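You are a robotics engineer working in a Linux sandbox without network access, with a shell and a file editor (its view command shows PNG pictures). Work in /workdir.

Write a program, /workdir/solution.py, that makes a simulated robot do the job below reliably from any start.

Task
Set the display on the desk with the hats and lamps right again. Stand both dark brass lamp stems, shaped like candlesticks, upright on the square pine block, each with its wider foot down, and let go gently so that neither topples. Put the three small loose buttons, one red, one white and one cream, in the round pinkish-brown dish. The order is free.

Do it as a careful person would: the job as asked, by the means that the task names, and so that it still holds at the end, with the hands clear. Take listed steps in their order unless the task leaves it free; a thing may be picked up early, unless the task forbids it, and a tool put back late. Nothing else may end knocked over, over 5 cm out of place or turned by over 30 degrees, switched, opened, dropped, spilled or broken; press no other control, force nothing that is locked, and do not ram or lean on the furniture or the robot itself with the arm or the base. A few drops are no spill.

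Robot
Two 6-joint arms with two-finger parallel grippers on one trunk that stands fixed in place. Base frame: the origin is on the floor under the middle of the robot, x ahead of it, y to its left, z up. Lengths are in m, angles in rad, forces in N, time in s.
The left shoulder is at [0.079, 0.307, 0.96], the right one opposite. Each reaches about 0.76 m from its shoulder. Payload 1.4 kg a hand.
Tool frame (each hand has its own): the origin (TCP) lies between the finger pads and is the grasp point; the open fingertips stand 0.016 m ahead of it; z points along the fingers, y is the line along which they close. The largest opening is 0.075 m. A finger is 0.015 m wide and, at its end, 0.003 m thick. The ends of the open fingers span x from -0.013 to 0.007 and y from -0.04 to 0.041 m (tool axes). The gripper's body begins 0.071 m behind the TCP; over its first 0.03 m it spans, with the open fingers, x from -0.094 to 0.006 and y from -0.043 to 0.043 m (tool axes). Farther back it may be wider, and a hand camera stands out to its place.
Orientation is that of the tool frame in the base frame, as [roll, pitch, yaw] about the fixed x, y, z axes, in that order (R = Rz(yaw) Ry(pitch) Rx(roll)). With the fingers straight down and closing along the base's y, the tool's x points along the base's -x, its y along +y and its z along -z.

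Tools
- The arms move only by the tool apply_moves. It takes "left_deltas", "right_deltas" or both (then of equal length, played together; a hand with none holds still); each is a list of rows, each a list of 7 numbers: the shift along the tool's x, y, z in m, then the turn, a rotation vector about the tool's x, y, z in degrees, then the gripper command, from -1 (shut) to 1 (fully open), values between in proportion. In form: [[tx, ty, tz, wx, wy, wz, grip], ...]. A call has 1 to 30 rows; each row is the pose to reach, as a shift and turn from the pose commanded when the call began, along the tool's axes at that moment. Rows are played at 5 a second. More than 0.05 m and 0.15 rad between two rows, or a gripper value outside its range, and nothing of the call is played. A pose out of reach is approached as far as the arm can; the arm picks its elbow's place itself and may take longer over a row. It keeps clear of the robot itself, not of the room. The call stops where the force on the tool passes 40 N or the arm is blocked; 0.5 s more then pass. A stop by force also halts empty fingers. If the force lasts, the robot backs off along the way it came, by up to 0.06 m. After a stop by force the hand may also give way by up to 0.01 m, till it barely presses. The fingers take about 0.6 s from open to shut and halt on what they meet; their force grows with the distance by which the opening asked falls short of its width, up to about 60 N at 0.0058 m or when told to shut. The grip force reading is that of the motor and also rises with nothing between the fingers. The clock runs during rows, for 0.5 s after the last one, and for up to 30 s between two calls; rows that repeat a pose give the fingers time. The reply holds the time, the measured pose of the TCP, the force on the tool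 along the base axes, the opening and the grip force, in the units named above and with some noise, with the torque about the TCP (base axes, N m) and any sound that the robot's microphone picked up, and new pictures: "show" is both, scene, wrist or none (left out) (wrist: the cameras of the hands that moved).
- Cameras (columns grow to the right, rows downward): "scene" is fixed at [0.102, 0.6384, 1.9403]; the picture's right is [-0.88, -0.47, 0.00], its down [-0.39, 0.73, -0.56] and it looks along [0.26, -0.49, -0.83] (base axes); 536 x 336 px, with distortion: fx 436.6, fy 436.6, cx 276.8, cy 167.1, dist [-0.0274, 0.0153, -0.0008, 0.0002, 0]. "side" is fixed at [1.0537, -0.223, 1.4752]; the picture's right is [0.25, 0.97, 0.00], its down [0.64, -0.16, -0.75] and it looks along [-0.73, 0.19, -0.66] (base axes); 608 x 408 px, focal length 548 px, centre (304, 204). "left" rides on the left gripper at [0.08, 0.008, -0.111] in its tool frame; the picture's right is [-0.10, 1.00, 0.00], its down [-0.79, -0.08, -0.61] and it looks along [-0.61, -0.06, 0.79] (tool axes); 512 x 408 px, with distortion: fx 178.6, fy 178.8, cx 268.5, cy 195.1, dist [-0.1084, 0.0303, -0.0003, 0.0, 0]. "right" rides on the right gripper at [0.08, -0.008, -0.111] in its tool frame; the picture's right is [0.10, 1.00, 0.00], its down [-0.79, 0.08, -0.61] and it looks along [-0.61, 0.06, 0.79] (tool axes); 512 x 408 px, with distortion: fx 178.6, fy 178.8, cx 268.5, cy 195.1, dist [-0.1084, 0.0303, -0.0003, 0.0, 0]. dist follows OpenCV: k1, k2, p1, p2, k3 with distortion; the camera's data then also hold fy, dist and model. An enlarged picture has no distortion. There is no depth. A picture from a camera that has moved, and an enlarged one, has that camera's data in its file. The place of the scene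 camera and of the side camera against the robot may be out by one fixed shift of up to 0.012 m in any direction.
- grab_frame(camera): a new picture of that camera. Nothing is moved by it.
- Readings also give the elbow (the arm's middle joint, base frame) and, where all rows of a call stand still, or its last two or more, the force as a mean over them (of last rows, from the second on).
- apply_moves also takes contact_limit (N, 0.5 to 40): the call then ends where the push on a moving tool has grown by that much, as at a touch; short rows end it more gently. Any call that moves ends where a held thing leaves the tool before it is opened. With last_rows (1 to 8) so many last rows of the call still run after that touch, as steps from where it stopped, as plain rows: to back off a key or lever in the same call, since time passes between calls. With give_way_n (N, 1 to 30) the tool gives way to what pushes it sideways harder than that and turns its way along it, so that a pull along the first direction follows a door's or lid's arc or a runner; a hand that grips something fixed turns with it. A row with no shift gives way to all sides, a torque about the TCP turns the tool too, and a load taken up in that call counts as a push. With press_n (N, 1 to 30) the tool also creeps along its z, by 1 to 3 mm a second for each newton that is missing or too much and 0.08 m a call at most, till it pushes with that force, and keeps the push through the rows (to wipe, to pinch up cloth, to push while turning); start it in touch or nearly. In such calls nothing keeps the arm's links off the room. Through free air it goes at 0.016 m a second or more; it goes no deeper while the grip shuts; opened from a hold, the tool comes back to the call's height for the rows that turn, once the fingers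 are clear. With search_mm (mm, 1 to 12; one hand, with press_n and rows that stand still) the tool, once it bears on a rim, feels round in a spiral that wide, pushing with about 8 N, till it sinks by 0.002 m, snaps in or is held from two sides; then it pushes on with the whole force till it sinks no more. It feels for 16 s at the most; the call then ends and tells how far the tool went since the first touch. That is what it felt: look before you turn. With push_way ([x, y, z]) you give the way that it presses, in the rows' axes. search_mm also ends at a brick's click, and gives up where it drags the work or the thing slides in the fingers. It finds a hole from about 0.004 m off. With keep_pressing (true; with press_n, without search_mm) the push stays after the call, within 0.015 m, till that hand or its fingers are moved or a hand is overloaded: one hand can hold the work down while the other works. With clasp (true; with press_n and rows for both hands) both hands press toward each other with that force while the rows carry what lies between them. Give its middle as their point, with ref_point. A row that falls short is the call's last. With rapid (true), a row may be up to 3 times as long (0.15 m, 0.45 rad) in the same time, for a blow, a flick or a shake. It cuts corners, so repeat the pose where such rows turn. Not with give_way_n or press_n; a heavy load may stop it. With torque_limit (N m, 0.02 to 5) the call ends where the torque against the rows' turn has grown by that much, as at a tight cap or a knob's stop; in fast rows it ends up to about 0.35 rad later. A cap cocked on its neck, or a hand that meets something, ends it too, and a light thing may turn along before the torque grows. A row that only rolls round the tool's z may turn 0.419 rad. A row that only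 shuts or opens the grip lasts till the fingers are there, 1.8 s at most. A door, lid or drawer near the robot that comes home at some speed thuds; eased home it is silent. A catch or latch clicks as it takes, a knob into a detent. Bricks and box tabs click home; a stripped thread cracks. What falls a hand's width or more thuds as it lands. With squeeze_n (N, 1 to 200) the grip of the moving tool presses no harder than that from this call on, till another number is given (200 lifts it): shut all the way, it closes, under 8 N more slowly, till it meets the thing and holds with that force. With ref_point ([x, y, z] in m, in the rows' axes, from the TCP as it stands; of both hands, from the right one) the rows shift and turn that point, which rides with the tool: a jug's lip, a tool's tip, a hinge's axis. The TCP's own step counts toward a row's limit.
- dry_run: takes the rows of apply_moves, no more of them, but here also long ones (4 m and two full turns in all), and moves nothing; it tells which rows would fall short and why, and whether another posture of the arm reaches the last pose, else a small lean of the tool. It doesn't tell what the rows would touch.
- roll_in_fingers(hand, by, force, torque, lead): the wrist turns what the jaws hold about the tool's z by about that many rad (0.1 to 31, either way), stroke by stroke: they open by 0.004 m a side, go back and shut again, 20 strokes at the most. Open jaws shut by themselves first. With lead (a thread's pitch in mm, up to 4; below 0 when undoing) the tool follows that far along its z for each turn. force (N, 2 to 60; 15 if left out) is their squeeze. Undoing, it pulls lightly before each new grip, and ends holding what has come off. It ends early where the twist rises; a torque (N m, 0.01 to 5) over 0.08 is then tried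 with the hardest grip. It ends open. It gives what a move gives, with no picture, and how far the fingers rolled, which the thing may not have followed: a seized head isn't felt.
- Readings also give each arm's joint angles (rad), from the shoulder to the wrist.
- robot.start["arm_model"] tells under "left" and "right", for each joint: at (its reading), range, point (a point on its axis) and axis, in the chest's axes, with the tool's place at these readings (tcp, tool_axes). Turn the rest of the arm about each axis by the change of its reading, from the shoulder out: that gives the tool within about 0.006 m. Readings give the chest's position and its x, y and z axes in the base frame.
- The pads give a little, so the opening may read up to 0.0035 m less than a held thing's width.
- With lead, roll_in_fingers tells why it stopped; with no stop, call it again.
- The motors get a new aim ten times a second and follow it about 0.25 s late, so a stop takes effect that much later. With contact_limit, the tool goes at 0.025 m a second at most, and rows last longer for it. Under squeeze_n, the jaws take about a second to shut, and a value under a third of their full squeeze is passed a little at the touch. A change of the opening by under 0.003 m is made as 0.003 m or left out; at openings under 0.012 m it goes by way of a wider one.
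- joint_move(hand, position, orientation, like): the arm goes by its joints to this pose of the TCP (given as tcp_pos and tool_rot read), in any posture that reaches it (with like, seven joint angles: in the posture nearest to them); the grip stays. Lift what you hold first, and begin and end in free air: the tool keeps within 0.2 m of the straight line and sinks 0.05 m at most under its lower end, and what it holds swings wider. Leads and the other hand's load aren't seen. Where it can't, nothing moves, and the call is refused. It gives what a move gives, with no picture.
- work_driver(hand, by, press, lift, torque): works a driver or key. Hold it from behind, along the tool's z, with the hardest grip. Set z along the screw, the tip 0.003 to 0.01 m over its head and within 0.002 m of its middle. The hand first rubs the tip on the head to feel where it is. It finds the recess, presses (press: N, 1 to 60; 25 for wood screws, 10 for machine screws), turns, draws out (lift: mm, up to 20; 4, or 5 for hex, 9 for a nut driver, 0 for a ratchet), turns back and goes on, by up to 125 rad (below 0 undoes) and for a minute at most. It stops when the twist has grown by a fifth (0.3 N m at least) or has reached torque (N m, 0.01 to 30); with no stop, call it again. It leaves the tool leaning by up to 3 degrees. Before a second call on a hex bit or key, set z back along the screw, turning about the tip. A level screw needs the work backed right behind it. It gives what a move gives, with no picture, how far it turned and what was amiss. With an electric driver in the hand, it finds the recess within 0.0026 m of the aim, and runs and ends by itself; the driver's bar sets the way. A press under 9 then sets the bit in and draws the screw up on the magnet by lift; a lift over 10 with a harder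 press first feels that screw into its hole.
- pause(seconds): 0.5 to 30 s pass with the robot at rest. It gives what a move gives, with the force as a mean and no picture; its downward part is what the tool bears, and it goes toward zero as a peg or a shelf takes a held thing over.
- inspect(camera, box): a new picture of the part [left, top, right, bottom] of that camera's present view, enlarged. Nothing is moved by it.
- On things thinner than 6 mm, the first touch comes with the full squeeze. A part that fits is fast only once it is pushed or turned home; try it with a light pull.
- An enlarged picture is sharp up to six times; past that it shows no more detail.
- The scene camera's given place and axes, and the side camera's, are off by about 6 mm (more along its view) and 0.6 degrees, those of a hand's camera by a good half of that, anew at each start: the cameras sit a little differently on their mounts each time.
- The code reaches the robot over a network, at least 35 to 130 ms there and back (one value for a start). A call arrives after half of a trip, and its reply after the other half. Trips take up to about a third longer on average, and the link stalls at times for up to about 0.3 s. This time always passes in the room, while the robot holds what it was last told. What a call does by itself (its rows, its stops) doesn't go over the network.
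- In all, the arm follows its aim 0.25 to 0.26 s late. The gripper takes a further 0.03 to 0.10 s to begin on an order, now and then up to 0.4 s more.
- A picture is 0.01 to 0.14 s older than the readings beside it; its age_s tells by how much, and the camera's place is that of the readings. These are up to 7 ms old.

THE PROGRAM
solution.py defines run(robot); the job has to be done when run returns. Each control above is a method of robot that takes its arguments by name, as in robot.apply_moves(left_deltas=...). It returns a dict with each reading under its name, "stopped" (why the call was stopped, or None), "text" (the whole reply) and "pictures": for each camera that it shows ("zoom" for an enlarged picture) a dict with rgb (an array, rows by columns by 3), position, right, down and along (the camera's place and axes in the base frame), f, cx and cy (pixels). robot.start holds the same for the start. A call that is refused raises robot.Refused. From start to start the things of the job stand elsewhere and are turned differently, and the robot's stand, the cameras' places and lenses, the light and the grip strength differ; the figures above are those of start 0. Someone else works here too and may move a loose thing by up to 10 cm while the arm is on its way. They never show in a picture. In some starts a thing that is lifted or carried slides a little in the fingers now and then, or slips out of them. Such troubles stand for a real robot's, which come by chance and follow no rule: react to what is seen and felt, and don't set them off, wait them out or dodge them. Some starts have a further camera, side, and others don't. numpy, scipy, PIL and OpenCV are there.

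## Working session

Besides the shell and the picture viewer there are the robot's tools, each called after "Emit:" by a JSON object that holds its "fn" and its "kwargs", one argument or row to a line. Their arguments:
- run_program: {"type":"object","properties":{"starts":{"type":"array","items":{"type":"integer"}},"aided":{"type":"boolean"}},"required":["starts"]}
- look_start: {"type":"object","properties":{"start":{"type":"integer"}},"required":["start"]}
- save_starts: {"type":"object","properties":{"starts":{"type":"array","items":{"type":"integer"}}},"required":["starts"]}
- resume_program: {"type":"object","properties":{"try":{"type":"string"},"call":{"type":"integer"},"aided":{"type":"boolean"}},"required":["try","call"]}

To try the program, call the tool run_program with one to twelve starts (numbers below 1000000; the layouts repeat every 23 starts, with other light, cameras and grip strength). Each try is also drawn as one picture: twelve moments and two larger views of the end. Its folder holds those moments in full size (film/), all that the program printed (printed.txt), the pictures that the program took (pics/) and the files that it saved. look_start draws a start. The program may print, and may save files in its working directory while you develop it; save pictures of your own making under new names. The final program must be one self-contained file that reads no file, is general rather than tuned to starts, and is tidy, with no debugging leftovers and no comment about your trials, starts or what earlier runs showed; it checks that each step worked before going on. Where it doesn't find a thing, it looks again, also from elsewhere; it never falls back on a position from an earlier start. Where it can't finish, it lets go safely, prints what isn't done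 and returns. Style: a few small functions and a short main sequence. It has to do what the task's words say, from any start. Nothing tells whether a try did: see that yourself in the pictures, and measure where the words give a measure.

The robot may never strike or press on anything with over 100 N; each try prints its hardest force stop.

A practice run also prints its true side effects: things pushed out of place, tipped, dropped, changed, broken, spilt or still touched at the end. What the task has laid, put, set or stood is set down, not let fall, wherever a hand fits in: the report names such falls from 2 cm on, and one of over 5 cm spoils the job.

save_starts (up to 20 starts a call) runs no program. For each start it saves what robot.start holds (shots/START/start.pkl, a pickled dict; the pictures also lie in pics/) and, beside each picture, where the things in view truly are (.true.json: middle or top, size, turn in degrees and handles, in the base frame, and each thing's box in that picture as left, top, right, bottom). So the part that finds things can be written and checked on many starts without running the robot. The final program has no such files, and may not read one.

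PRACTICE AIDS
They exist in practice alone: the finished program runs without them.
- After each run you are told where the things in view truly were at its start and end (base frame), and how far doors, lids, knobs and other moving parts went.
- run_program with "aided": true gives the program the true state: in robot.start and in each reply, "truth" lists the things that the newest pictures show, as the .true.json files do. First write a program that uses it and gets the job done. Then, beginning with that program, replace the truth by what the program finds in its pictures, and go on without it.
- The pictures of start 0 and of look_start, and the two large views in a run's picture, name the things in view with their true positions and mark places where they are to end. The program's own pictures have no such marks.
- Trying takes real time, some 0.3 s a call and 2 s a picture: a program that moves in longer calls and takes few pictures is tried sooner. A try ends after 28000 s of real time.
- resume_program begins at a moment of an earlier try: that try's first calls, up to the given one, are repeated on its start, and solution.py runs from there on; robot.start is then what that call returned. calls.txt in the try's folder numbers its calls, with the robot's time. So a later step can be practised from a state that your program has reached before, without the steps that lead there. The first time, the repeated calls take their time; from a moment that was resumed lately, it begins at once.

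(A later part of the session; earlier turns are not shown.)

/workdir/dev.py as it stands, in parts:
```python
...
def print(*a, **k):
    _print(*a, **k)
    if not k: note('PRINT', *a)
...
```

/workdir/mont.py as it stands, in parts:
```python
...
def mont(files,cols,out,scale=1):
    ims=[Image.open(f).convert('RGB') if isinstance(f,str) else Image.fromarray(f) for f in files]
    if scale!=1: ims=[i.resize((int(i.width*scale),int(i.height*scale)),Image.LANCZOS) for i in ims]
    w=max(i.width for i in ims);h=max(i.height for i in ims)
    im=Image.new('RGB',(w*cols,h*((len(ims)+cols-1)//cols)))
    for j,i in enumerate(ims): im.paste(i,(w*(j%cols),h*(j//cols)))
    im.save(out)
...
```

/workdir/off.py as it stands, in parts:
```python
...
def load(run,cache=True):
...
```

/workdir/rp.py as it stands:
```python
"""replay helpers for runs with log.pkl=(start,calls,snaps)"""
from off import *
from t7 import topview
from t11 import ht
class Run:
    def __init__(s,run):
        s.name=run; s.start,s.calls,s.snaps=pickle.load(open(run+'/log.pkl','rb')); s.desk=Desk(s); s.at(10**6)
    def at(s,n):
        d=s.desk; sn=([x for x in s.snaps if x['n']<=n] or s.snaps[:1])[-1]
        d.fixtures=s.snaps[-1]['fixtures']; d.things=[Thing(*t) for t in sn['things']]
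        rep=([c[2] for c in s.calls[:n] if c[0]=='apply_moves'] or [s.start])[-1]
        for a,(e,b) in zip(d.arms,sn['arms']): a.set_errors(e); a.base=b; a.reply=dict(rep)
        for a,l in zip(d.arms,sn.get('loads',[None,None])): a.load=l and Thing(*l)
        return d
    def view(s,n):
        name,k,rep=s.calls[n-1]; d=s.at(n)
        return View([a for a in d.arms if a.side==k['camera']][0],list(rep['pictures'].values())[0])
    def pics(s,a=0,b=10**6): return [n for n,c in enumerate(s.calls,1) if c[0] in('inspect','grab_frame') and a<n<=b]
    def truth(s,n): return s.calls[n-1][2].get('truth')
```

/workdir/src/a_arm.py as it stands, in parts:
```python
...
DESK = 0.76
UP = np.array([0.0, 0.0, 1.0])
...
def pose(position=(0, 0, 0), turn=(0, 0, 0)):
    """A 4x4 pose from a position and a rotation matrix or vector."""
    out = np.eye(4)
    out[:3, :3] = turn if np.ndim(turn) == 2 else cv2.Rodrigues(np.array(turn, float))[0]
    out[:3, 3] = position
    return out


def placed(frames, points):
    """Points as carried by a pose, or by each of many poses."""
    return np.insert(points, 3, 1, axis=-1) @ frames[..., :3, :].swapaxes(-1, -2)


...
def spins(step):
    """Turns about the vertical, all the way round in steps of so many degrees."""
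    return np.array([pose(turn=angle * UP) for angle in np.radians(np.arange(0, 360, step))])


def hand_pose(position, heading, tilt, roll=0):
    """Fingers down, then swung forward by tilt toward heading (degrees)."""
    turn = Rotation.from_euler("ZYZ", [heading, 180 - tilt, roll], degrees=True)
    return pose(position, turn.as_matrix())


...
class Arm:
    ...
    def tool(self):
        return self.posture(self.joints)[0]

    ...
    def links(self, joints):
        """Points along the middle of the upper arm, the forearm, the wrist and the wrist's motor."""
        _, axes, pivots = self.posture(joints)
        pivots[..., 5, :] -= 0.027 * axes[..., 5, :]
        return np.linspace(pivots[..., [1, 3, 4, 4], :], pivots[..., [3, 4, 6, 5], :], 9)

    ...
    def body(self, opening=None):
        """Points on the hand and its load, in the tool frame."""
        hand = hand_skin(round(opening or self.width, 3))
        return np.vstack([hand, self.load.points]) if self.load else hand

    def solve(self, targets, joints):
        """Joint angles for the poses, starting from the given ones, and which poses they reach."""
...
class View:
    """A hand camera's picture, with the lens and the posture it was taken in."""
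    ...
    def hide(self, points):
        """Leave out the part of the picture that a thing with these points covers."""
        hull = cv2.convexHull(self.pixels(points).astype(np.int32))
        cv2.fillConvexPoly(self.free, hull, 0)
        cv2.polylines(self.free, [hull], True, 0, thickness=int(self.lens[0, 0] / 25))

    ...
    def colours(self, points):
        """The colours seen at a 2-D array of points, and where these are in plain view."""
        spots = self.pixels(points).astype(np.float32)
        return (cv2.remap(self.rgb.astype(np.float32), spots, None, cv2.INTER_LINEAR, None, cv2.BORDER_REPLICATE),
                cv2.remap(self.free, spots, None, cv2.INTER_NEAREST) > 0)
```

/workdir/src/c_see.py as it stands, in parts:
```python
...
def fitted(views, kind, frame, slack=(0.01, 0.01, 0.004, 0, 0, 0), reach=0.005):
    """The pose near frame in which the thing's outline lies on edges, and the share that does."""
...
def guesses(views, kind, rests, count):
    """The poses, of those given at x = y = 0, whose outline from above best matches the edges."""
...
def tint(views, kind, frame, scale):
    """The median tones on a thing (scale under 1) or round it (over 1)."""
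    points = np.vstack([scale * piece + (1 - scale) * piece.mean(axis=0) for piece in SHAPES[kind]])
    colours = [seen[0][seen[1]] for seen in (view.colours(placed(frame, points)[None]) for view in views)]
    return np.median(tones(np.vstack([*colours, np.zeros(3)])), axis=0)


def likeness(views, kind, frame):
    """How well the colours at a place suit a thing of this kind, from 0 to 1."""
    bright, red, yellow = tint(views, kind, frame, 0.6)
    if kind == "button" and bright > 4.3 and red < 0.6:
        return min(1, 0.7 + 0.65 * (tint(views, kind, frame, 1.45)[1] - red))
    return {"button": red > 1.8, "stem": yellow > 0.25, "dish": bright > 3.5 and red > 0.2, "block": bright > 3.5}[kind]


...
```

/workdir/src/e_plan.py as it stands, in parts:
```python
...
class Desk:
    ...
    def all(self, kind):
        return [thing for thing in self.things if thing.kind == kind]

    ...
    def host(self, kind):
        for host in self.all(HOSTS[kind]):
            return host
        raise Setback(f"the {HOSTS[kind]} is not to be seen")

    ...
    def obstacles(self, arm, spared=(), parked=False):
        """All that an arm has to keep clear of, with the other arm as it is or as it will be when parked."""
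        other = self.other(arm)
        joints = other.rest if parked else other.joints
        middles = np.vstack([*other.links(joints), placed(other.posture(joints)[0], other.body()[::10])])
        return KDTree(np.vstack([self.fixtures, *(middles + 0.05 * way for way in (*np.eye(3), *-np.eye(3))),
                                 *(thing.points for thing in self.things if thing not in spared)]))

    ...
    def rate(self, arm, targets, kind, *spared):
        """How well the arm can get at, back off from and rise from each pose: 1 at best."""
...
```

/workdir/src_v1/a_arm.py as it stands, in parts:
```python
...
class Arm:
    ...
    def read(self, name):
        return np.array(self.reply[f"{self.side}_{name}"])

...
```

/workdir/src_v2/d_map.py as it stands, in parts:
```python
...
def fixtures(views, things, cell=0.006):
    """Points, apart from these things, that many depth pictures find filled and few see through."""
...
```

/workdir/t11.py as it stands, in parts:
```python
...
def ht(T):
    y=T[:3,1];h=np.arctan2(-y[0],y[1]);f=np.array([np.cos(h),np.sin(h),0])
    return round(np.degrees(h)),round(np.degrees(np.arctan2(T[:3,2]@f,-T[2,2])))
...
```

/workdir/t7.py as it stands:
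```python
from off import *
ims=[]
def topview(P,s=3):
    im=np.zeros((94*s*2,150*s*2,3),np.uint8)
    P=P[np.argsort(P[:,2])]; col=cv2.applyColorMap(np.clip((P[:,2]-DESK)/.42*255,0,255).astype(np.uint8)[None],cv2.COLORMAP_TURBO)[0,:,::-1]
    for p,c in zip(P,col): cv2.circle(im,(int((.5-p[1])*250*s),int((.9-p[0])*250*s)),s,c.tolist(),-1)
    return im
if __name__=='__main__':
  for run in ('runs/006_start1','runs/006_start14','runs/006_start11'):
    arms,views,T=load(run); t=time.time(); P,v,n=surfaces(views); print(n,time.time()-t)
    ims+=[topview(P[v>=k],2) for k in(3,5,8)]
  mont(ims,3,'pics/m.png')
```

```bash
cd /workdir && export OMP_NUM_THREADS=1; cat > t53.py <<'E'
# ratings per hold for the rightmost button of each run
from rp import *
import glob
for run in sum((sorted(glob.glob(a)) for a in sys.argv[1:]),[]):
    r=Run(run); d=r.at(0); b=min(d.all('button'),key=lambda t:t.frame[1,3])
    d.things=[t for t in d.things if t.kind!='stem']
    arm=d.arms[0]; frames=b.frame@spins(5); res=[]
    for tilt in (-40,-35,-30,-20,-10,0,10,20,30,40):
        row=[]
        for lean in (0,-0.04,0.04,-0.08,0.08):
            hold=pose(turn=[lean,0,0])@hand_pose([0,0,0],0,tilt)@pose([0.002-tilt/8000,0,-0.016])
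            x=d.rate(arm,frames@hold,'button',b); row.append(x.max())
        res.append(f"{tilt}:{row[0]*100:.0f}/{max(row[1:3])*100:.0f}/{max(row[3:])*100:.0f}")
    print(run[5:].replace('start',''),'L',int(run.split('start')[1])%23,np.round(b.frame[:2,3]*1000),' '.join(res),flush=True)
E
(python t53.py 'runs/013_*' > o1.txt & python t53.py 'runs/014_*' > o2.txt; wait); cat o1.txt o2.txt
```

```text
013_1 L 1 [ 498. -312.] -40:35/26/15 -35:62/61/55 -30:47/65/71 -20:1/29/55 -10:0/0/17 0:0/2/0 10:0/0/0 20:0/0/0 30:0/0/0 40:0/0/0
013_13 L 13 [ 543. -266.] -40:27/24/13 -35:38/40/40 -30:42/44/45 -20:71/73/74 -10:66/75/84 0:14/41/53 10:2/28/52 20:4/15/46 30:3/18/45 40:19/44/47
013_17 L 17 [ 544. -330.] -40:21/22/12 -35:48/50/52 -30:77/78/76 -20:83/88/90 -10:72/77/75 0:25/47/38 10:23/37/48 20:22/50/65 30:23/48/63 40:25/48/65
013_19 L 19 [ 550. -269.] -40:16/4/0 -35:38/41/40 -30:46/59/68 -20:43/66/74 -10:2/12/41 0:0/2/1 10:0/0/0 20:0/0/0 30:0/0/0 40:0/1/0
013_20 L 20 [ 534. -363.] -40:8/4/9 -35:9/17/22 -30:46/50/54 -20:64/75/81 -10:45/60/73 0:11/26/28 10:4/29/55 20:0/27/49 30:2/24/52 40:13/21/49
013_21 L 21 [ 473. -268.] -40:44/36/27 -35:53/57/61 -30:60/64/68 -20:81/85/72 -10:85/90/91 0:94/95/97 10:85/91/95 20:85/91/94 30:93/93/94 40:91/91/94
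013_22 L 22 [ 531. -278.] -40:13/20/11 -35:63/59/53 -30:81/79/75 -20:85/90/91 -10:74/81/87 0:56/72/76 10:58/74/76 20:56/71/81 30:53/72/82 40:52/71/82
013_4 L 4 [ 453. -277.] -40:4/12/5 -35:24/33/40 -30:50/53/57 -20:74/72/67 -10:61/67/73 0:78/83/87 10:73/83/87 20:73/83/87 30:84/84/87 40:81/83/87
013_5 L 5 [ 473. -285.] -40:31/21/9 -35:64/59/52 -30:81/78/75 -20:61/76/86 -10:76/84/90 0:76/81/87 10:43/64/77 20:43/64/76 30:66/66/76 40:81/83/84
013_7 L 7 [ 514. -356.] -40:1/3/1 -35:7/14/10 -30:12/14/22 -20:58/69/64 -10:41/62/73 0:21/38/50 10:11/39/56 20:2/29/51 30:5/33/52 40:17/32/56
014_28 L 5 [ 519. -261.] -40:9/9/5 -35:7/11/6 -30:25/24/26 -20:55/58/60 -10:89/89/89 0:95/96/95 10:95/96/97 20:96/97/98 30:96/98/98 40:96/95/95
014_33 L 10 [ 534. -319.] -40:40/31/21 -35:50/45/43 -30:42/54/62 -20:5/33/53 -10:0/19/39 0:3/1/21 10:0/0/6 20:0/0/2 30:0/0/0 40:0/1/2
014_34 L 11 [ 523. -413.] -40:8/17/22 -35:40/45/51 -30:65/63/58 -20:5/38/64 -10:0/0/4 0:0/0/0 10:0/19/43 20:0/10/40 30:4/8/39 40:34/15/35
014_37 L 14 [ 602. -101.] -40:11/5/0 -35:7/6/6 -30:9/17/25 -20:17/28/35 -10:0/0/13 0:0/0/0 10:0/0/0 20:0/0/17 30:92/93/91 40:95/95/94
014_38 L 15 [ 508. -429.] -40:4/4/1 -35:4/17/18 -30:17/34/23 -20:0/5/41 -10:0/0/0 0:0/5/2 10:0/0/0 20:0/0/0 30:0/0/0 40:0/0/0
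014_39 L 16 [ 502. -347.] -40:32/22/11 -35:49/50/50 -30:34/34/49 -20:13/31/57 -10:0/0/3 0:3/3/5 10:0/0/0 20:0/0/0 30:0/0/0 40:0/0/0
014_40 L 17 [ 546. -330.] -40:26/24/13 -35:50/52/53 -30:77/78/76 -20:81/88/89 -10:69/80/78 0:32/54/47 10:31/53/62 20:32/55/68 30:30/55/72 40:43/56/72
014_41 L 18 [ 507. -224.] -40:0/0/4 -35:6/8/12 -30:21/23/22 -20:17/23/21 -10:32/33/35 0:54/58/66 10:75/76/77 20:83/84/83 30:83/83/84 40:72/79/81
014_42 L 19 [ 551. -270.] -40:7/0/0 -35:29/43/36 -30:15/36/47 -20:4/43/66 -10:2/6/24 0:1/1/0 10:0/0/0 20:0/0/0 30:0/0/0 40:0/0/0
014_45 L 22 [ 534. -281.] -40:32/25/14 -35:66/61/55 -30:82/79/76 -20:87/91/92 -10:75/82/85 0:56/70/70 10:58/71/68 20:57/71/80 30:52/70/80 40:53/70/81
```

```bash
cd /workdir && export OMP_NUM_THREADS=1 && grep -E "PRINT|best_take|take_stock" runs/014_start37/log.txt | sed 's/up1.00 //g; s/  */ /g' | cut -c1-330 | head -7; cat > t54.py <<'E'
from rp import *
r=Run(sys.argv[1])
print([(t['name'][:6],np.round(np.array(t['centre'])*1000)) for t in r.start['truth'] if 'button' in t['name'] or 'dish' in t['name']])
d=r.at(int(sys.argv[2])); b=min(d.all('button'),key=lambda t:t.frame[1,3])
arm=d.arms[0]; frames=b.frame@spins(5); res=[]
for tilt in (-40,-35,-30,-20,-10,0,10,20,30,40):
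    row=[]
    for lean in (0,-0.04,0.04,-0.08,0.08):
        hold=pose(turn=[lean,0,0])@hand_pose([0,0,0],0,tilt)@pose([0.002-tilt/8000,0,-0.016])
        x=d.rate(arm,frames@hold,'button',b); row.append(x.max())
    res.append(f"{tilt}:{row[0]*100:.0f}/{max(row[1:3])*100:.0f}/{max(row[3:])*100:.0f}")
print(np.round(b.frame[:2,3]*1000),' '.join(res),flush=True)
E
python t54.py runs/014_start37 208; sed -n 1,30p t7.py | head -40; ls runs/014_start37 runs/014_start37/film
```

```text
 take_stock 27v block [506.2 148.2 760.8] m0.73; dish [546.9 21.1 761.2] m0.71; stem [635.8 186.1 758.1] m0.70; stem [ 499.6 -115.4 760.3] m0.65; button [ 601.7 -101.3 756.8] m0.64 (314s)
 take_stock 24v block [502.4 157.1 761.2] m0.72; dish [545.5 31.1 761.6] m0.74; stem [631.8 198.4 758.6] m0.75; stem [ 500.9 -107.2 760.1] m0.65; button [ 591.6 -207.7 762. ] m0.81; button [ 538.5 -135.6 770.3] m0.65; button [600.8 -86.6 758.5] m0.64 (46s)
 best_take stem left [633.1 197.3 838.4] h-40 t50.0 l0.0 rate 0.98 (3s)
 best_take stem left [ 501.4 -108.9 839.9] h-75 t50.0 l0.0 rate 0.96 (5s)
 best_take button right [594.3 -86.6 773.2] h-0 t30.0 l0.0 rate 0.96 (7s)
 best_take button right [ 539.8 -135. 786.6] h135 t-10.0 l4.6 rate 0.86 (9s)
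 best_take button right [ 590.3 -202.7 778.7] h120 t-40.1 l4.6 rate 0.29 (14s)
[('red bu', array([ 610., -109.,  762.])), ('pin di', array([561.,   9., 772.])), ('white ', array([ 557., -151.,  762.])), ('cream ', array([ 600., -229.,  762.]))]
[ 592. -208.] -40:11/36/29 -35:0/8/6 -30:0/0/0 -20:0/0/0 -10:0/0/0 0:0/0/0 10:0/0/0 20:0/0/0 30:0/0/0 40:0/0/0
from off import *
ims=[]
def topview(P,s=3):
    im=np.zeros((94*s*2,150*s*2,3),np.uint8)
    P=P[np.argsort(P[:,2])]; col=cv2.applyColorMap(np.clip((P[:,2]-DESK)/.42*255,0,255).astype(np.uint8)[None],cv2.COLORMAP_TURBO)[0,:,::-1]
    for p,c in zip(P,col): cv2.circle(im,(int((.5-p[1])*250*s),int((.9-p[0])*250*s)),s,c.tolist(),-1)
    return im
if __name__=='__main__':
  for run in ('runs/006_start1','runs/006_start14','runs/006_start11'):
    arms,views,T=load(run); t=time.time(); P,v,n=surfaces(views); print(n,time.time()-t)
    ims+=[topview(P[v>=k],2) for k in(3,5,8)]
  mont(ims,3,'pics/m.png')
runs/014_start37:
calls.txt
film
film.png
log.pkl
log.txt
pics
printed.txt
solution.py

runs/014_start37/film:
00_0s.png
01_28s.png
02_69s.png
03_121s.png
04_205s.png
05_258s.png
06_368s.png
07_462s.png
08_678s.png
09_855s.png
10_1156s.png
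11_1224s.png
```

```bash
cd /workdir && export OMP_NUM_THREADS=1 && cat > t55.py <<'E'
from rp import *
r=Run('runs/014_start37'); d=r.at(219); arm=d.arms[0]
im=cv2.imread('runs/014_start37/film/06_368s.png')[...,::-1]; print(im.shape)
P=np.vstack([d.fixtures[d.fixtures[:,2]<1.05],*[t.points for t in d.things],placed(arm.tool,arm.body()),arm.links(arm.joints).reshape(-1,3)])
tv=topview(P,4)[50:750,300:1100]
im=cv2.resize(im,None,fx=700/im.shape[0],fy=700/im.shape[0])
cv2.imwrite('pics/m.png',np.hstack([im,tv])[...,::-1]); print(arm.joints, arm.limits)
E
python t55.py
```

```text
(400, 640, 3)
[ 0.41  1.34  0.    0.72  1.07  2.28 -1.67] [[-2.52 -1.48  0.    0.35 -1.48  0.09 -2.  ]
 [ 2.96  2.    0.    2.99  1.48  3.05  2.  ]]
```

View /workdir/pics/m.png

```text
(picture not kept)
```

```bash
cd /workdir && export OMP_NUM_THREADS=1 && cat > t56.py <<'E'
from rp import *
r=Run(sys.argv[1]); d=r.at(int(sys.argv[2])); b=min(d.all('button'),key=lambda t:t.frame[1,3])
for arm in d.arms:
  obs=d.obstacles(arm,[b],parked=True)
  for tilt in (-38,-35,-30,-20,0,20,30,40,45):
    for lean in (0,0.08,-0.08):
        hold=pose(turn=[lean,0,0])@hand_pose([0,0,0],0,tilt)@pose([0.002-tilt/8000,0,-0.016])
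        T=b.frame@spins(2)@hold; q,ok=arm.solve(T,arm.rest)
        if not ok.any(): continue
        room=d.room(arm,q,obs,0.038,close=True)*ok; i=room.argmax()
        if room[i]<0.002: continue
        body=arm.body(0.038); P=placed(T[i],body); dd=obs.query(P)[0]; fl=obs.query(arm.links(q[i]))[0]-0.042
        print(arm.side,tilt,lean,ht(T[i]),f"room {room[i]*1000:.0f} rate {d.rate(arm,T,'button',b).max():.2f} body {dd.min()*1000:.0f} at",np.round(body[dd.argmin()]*1000),f"links {fl.min()*1000:.0f}",*np.unravel_index(fl.argmin(),fl.shape),np.round(q[i],2).tolist())
E
python t56.py runs/014_start37 208 | sed 's/  */ /g'; ls -d runs/*start14*; grep -E "best_take|PRINT|take/grip.* g[1-9]" runs/010_start14/log.txt runs/008_start14/log.txt 2>/dev/null | cut -c1-150 | tail -12
```

```text
right -38 0 (112, -38) room 9 rate 0.09 body 9 at [ 104. 19. -123.] links 38 7 2 [0.4, 1.45, 0.0, 0.48, 1.24, 2.24, -1.51]
right -38 0.08 (134, -38) room 9 rate 0.23 body 9 at [ 7. 45. -95.] links 20 6 2 [0.4, 1.07, 0.0, 1.26, 0.61, 2.23, -2.0]
right -38 -0.08 (108, -38) room 5 rate 0.00 body 5 at [ 104. 19. -123.] links 38 7 2 [0.4, 1.43, 0.0, 0.53, 1.19, 2.25, -1.42]
right -35 0 (112, -35) room 7 rate 0.00 body 7 at [ 91. 19. -133.] links 32 7 2 [0.39, 1.42, 0.0, 0.52, 1.22, 2.19, -1.52]
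right -35 0.08 (122, -35) room 13 rate 0.08 body 13 at [ 7. 41. -89.] links 26 7 2 [0.39, 1.27, 0.0, 0.83, 1.02, 2.2, -1.73]
right -35 -0.08 (112, -35) room 5 rate 0.00 body 5 at [ 85. 19. -137.] links 28 7 2 [0.39, 1.27, 0.0, 0.82, 0.99, 2.2, -1.52]
right -30 0 (122, -30) room 6 rate 0.00 body 5 at [ 7. 45. -95.] links 13 7 2 [0.37, 1.16, 0.0, 1.0, 0.88, 2.1, -1.75]
right -30 0.08 (116, -30) room 9 rate 0.00 body 8 at [ 7. 45. -89.] links 25 7 2 [0.37, 1.47, 0.0, 0.36, 1.35, 2.11, -1.63]
right -30 -0.08 (110, -30) room 4 rate 0.00 body 4 at [ 104. 6. -123.] links 20 7 2 [0.37, 1.27, 0.0, 0.77, 1.04, 2.11, -1.51]
right -20 0.08 (120, -20) room 3 rate 0.00 body 3 at [ 7. 45. -89.] links 6 8 2 [0.32, 1.34, 0.0, 0.56, 1.25, 1.94, -1.75]
right -20 -0.08 (108, -20) room 3 rate 0.00 body 3 at [ 7. 30. -89.] links 5 8 2 [0.32, 1.24, 0.0, 0.76, 1.06, 1.94, -1.53]
right 45 -0.08 (-64, 45) room 2 rate 0.00 body 2 at [-54. -45. -58.] links 4 8 2 [0.32, 1.42, 0.0, 0.37, 1.32, 2.37, 1.42]
runs/006_start14
runs/008_start14
runs/009_start14
runs/010_start14
runs/010_start14/log.txt:   best_take button right [ 541.  -140.8  775.6] h130 t-35.0 l0.0 rate 0.63 (7s)
runs/010_start14/log.txt:525 1176s take/grip r 3 [ 539.2 -139.1  776.2] h130 t-36.6 l0.2 w20.2 g12 [-4  0  5] 
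runs/010_start14/log.txt:PRINT Looking again: the right hand is held up
runs/010_start14/log.txt:   best_take button right [ 541.8 -143.   777.1] h135 t-10.0 l0.0 rate 0.61 (8s)
runs/010_start14/log.txt:571 1292s take/grip r 3 [ 539.6 -139.9  775.2] h135 t-10.9 l0.1 w20.5 g14 [-4 -2  4] 
runs/010_start14/log.txt:   best_take button right [ 592.7 -213.3  779.2] h120 t-40.1 l4.6 rate 0.32 (6s)
runs/010_start14/log.txt:595 1356s take/grip r 3 [ 599.8 -210.3  781.1] h120 t-41.0 l2.1 w0.0 g26 [6 3 2] 
runs/010_start14/log.txt:PRINT Looking again: the right hand is held up
runs/010_start14/log.txt:   best_take button right [ 599.1 -216.   776.9] h115 t-40.0 l0.0 rate 0.32 (6s)
runs/010_start14/log.txt:643 1486s take/grip r 3 [ 600.4 -212.6  778.9] h115 t-40.3 l-0.0 w19.4 g13 [-7 -2  6] 
runs/008_start14/log.txt:   best_take stem left [642.9 186.  838.2] h-40 t50.0 l0.0 rate 0.99 (2s)
runs/008_start14/log.txt:61 120s take/grip l 3 [639.3 184.3 836.6] h-40 t49.8 l-0.1 w34.9 g33 [ 8 -1  0] 
```

```bash
cd /workdir && export OMP_NUM_THREADS=1; cat > t57.py <<'E'
# carry heights: per put/travel call, the TCP's height and distance to the host
from rp import *
import re,glob
for run in sum((sorted(glob.glob(a)) for a in sys.argv[1:]),[]):
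    r=Run(run); L=open(run+'/log.txt').read().split('\n'); rows=[]
    for l in L:
        m=re.match(r'(\d+) \S+ put/travel (\w)',l)
        if m:
            n=int(m[1]); d=r.at(n-1); arm=d.arms[m[2]=='l']; R=np.array(r.calls[n-1][1][arm.side+'_deltas'])
            if not arm.load: continue
            T=np.array([arm.tool@pose(x[:3],np.radians(x[3:6])) for x in R]); P=placed(T,arm.load.points); z=(P[...,2].min(1)-DESK)*1000
            near=np.linalg.norm(P.mean(1)[:,:2]-d.host(arm.load.kind).frame[:2,3],axis=1)<0.06
            rows.append(f"{arm.load.kind[0]}{len(R)}:{z.max():.0f}/{z[near].max() if near.any() else 0:.0f}")
    print(run[5:],' '.join(rows))
E
python t57.py 'runs/014_*'; grep -h "left the tool" runs/01[0-4]_*/log.txt | grep -v PRINT | sed 's/  */ /g; s/; the comm.*//' | cut -c1-190
```

```text
014_start28 s11:82/82 s16:69/69 b9:50/50 b19:48/48 b19:73/73
014_start33 s12:70/70 s17:80/80 b11:51/45 b27:127/102 b18:53/53
014_start34 s22:93/91 s16:86/86 b13:52/47 b16:54/54 b18:82/0 b18:102/88
014_start37 s15:92/92 s21:97/97 b20:68/68 b28:71/0 b28:88/88
014_start38 s10:91/91 s20:83/83 b20:94/65 b22:48/48 b25:103/103
014_start39 s12:89/89 s13:84/84 b13:58/58 b12:57/57 b28:94/68
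014_start40 s10:80/80 s15:80/80 b10:50/50 b12:51/51 b22:105/105
014_start41 s11:85/85 s16:81/81 b11:58/51 b22:47/47 b18:137/0 b17:111/56
014_start42 s19:86/86 s22:99/96 b20:129/0 b20:111/98 b16:55/55 s24:100/100 b20:44/44
014_start45 s10:86/86 s15:73/73 b24:52/48 s19:89/89 s21:98/98 b21:73/73 b25:122/94
95 175s put/travel l 21 [ 424.5 -184.6 913.8] h-78 t58.9 l1.3 w0.0 g28 [-1 0 0] stopped in row 6 (left hand): the held thing left the tool
66 318s take/withdraw r 7 [ 422.6 -137.9 837.1] h51 t5.9 l4.5 w0.0 g0 [-6 -3 -1] stopped in row 7 (right hand): the held thing left the tool
141 269s take/grip r 3 [ 575.2 -147.5 777.8] h35 t31.7 l-4.3 w0.0 g44 [0 0 0] stopped in row 1 (right hand): the held thing left the tool
123 241s take/withdraw r 7 [ 595. -145.4 776.7] h-15 t30.0 l-0.3 w0.0 g19 [0 0 0] stopped in row 5 (right hand): the held thing left the tool
65 134s take/withdraw l 7 [510.4 119.3 879.6] h-20 t49.6 l0.3 w25.3 g23 [-3 1 0] stopped in row 7 (left hand): the held thing left the tool
123 256s take/withdraw l 7 [650.9 205.8 873.9] h-10 t48.1 l0.2 w24.7 g26 [ 0 -1 0] stopped in row 7 (left hand): the held thing left the tool
132 257s put/travel r 12 [ 481.2 -123.1 808.4] h79 t29.7 l0.3 w0.0 g5 [-1 0 -1] stopped in row 12 (right hand): the held thing left the tool
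```

```bash
cd /workdir && export OMP_NUM_THREADS=1 && sed -n 1,25p t22.py; grep calibrate runs/014_*/log.txt | sed 's/runs.014_//; s/.log.txt: *calibrate (np.float64//' | cut -c1-70 | sed 's/\(0\.[0-9][0-9]\)[0-9]*/\1/' | tr '\n' ' '; cat > t58.py <<'E'
from rp import *
r=Run(sys.argv[1]); k=int(sys.argv[2]); ns=[s['n'] for s in r.snaps]; a=ns[k-1] if k else 0
views=[]
for n in r.pics(a,ns[k]):
    d=r.at(ns[k]); rep=([c[2] for c in r.calls[:n] if c[0]=='apply_moves'] or [r.start])[-1]
    for x in d.arms: x.reply=dict(rep)
    views.append(View(d.arms[r.calls[n-1][1]['camera']=='left'],list(r.calls[n-1][2]['pictures'].values())[0]))
for v,t in itertools.product(views,d.all('stem')): v.hide(t.points)
for g in guesses(views,'button',[pose(DESK*UP)],10):
    f,m=fitted(views,'button',g,(0.01,0.01,0.01,0,0,0)); print(np.round(g[:2,3]*1000),np.round(f[:3,3]*1000),round(m,2),np.round(likeness(views,'button',f),2),np.round(tint(views,'button',f,0.6),2),np.round(tint(views,'button',f,1.45),2))
x,y=np.meshgrid(np.arange(0.66,0.48,-0.001),np.arange(-0.05,-0.27,-0.001),indexing='ij'); G=np.stack([x,y,0*x+DESK+.004],-1)
ims=[]
for v in views:
    c,s=v.colours(G); ims.append((c*(0.4+0.6*s[...,None])).astype(np.uint8))
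mont(ims,7,'pics/m.png')
E
python t58.py runs/014_start37 0
```

```text
"""true and phantom merits in every recorded survey"""
from rp import *
import itertools
def surveys(r):
    L=open(r.name+'/log.txt').read().split('\n'); logged={int(l.split()[0]) for l in L if l[:1].isdigit()}
    out=[];cur=[]
    for n in range(1,len(r.calls)+1):
        if n in logged:
            if len(cur)>5: out.append(cur)
            cur=[]
        elif r.calls[n-1][0] in('inspect','grab_frame'): cur.append(n)
    return out+([cur] if len(cur)>5 else [])
if __name__=='__main__':
  for run in sys.argv[1:]:
    r=Run(run); S=surveys(r)
    for ns in ([S[0],S[-1]] if len(S)>1 else S):
        d=r.at(ns[-1]+1); known=list(d.things); views=[r.view(n) for n in ns]
        print(run,ns[0],len(ns))
        for kind in COUNTS:
            f=[]
            for lying,rise in itertools.product([False]+[True]*(kind=='stem'),(0,.035,.015) if kind in HOSTS else [0]):
                rests,sway=[np.eye(4)],(0,0,0)
                if kind=='block': rests,sway=spins(3)[:30],(0,0,.05)
                if lying: rests,sway=spins(5)@pose([-0.07,0,0.0215],[0,1.607,0]),(.1,.1,.1)
                f+=[Thing(kind,*fitted(views,kind,g,(.01,.01,.01,*sway))) for g in guesses(views,kind,pose((DESK+rise)*UP)@rests,COUNTS[kind]+3)]
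start28(0.67), 5368) (22s) start33(0.64), 4809) (46s) start34(0.67), 5670) (48s) start37(0.66), 4821) (56s) start37(0.69), 3795) (8s) start38(0.70), 6204) (19s) start39(0.65), 5089) (47s) start40(0.66), 4649) (11s) start41(0.68), 5674) (45s) start42(0.68), 4074) (50s) start45(0.63), 3152) (16s) Traceback (most recent call last):
    return bound(*args, **kwds)
numpy._core._exceptions._UFuncOutputCastingError: Cannot cast ufunc 'multiply' output from dtype('float64') to dtype('bool') with casting rule 'same_kind'

During handling of the above exception, another exception occurred:

Traceback (most recent call last):
  File "/workdir/t58.py", line 10, in <module>
    f,m=fitted(views,'button',g,(0.01,0.01,0.01,0,0,0)); print(np.round(g[:2,3]*1000),np.round(f[:3,3]*1000),round(m,2),np.round(likeness(views,'button',f),2),np.round(tint(views,'button',f,0.6),2),np.round(tint(views,'button',f,1.45),2))
                                                                                                                        ~~~~~~~~^^^^^^^^^^^^^^^^^^^^^^^^^^^^^^
numpy._core._exceptions._UFuncOutputCastingError: Cannot cast ufunc 'multiply' output from dtype('float64') to dtype('bool') with casting rule 'same_kind'
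```

View /workdir/pics/m.png

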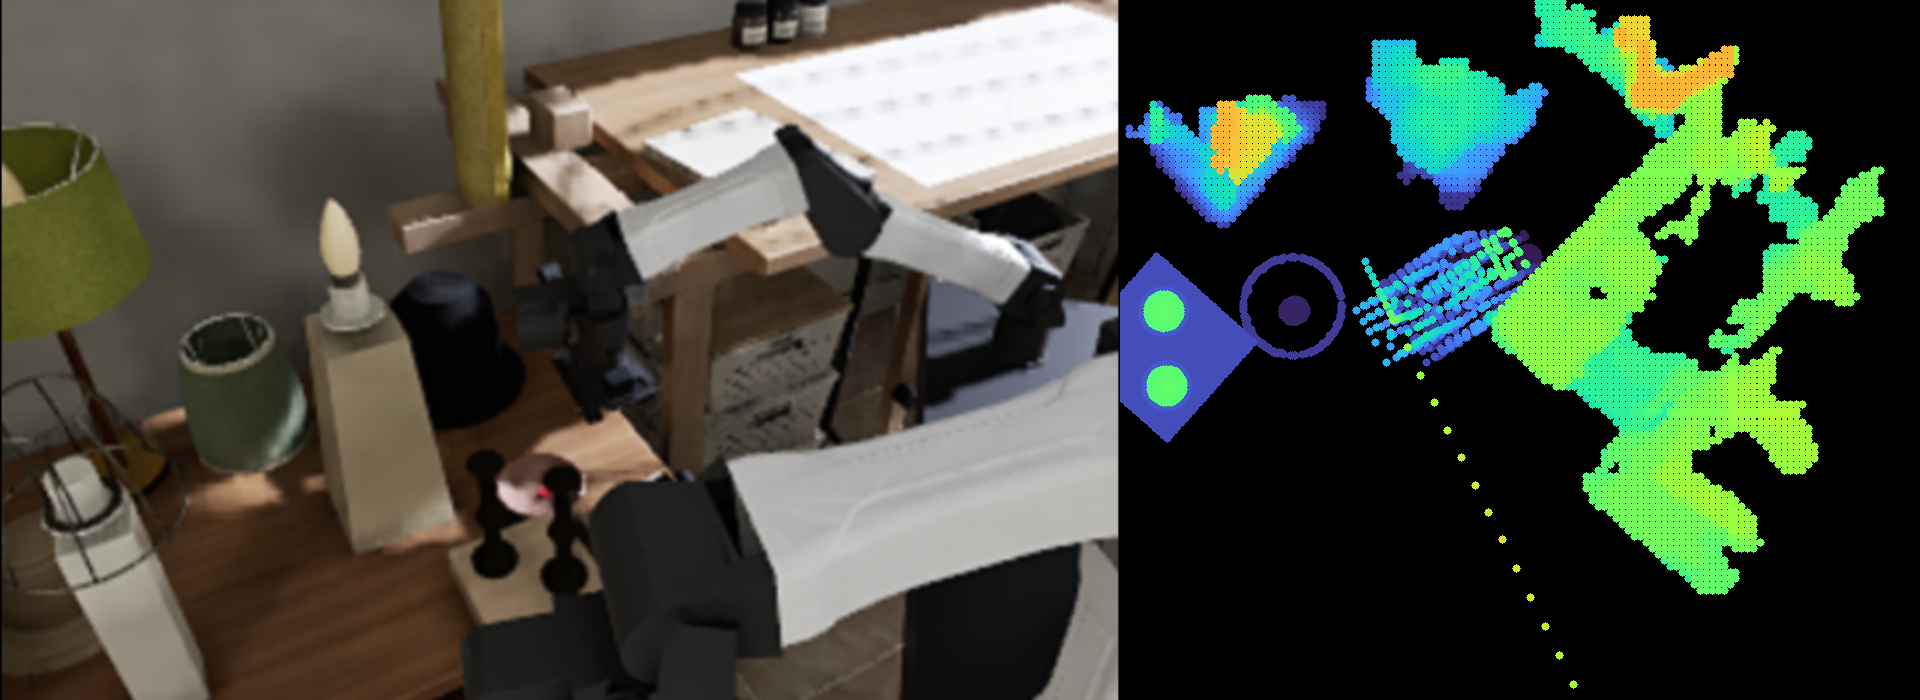

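```bash
cd /workdir && export OMP_NUM_THREADS=1 && sed -i "s/np.round(likeness(views,'button',f),2)/round(float(likeness(views,'button',f)),2)/" t58.py && python t58.py runs/014_start37 0
```

```text
[598. -98.] [ 602. -101.  757.] 0.65 1.0 [3.68 3.18 0.36] [4.04 1.22 0.68]
[ 590. -218.] [ 590. -218.  760.] 0.0 1.0 [4.77 0.31 0.45] [4.01 0.89 0.71]
[ 544. -142.] [ 544. -142.  760.] 0.0 1.0 [4.99 0.12 0.16] [4.01 0.98 0.73]
[708. -22.] [710. -22. 760.] 0.6 0.0 [5.  0.6 0.4] [4.47 0.79 0.52]
[540. -98.] [542. -97. 762.] 0.61 0.0 [5.06 0.62 0.43] [4.63 0.84 0.57]
[506. -20.] [506. -21. 759.] 0.41 0.0 [4.57 0.93 0.54] [4.85 0.76 0.44]
[554.  -8.] [555.  -8. 759.] 0.36 0.0 [4.43 0.96 0.31] [4.65 0.84 0.27]
[432. -66.] [430. -65. 763.] 0.35 0.0 [4.88 0.77 0.48] [5.07 0.54 0.37]
[520.  26.] [519.  25. 762.] 0.49 0.0 [4.4  0.85 0.26] [4.77 0.7  0.22]
[336.  30.] [334.  30. 758.] 0.39 0.0 [4.99 0.68 0.42] [4.94 0.61 0.41]
```

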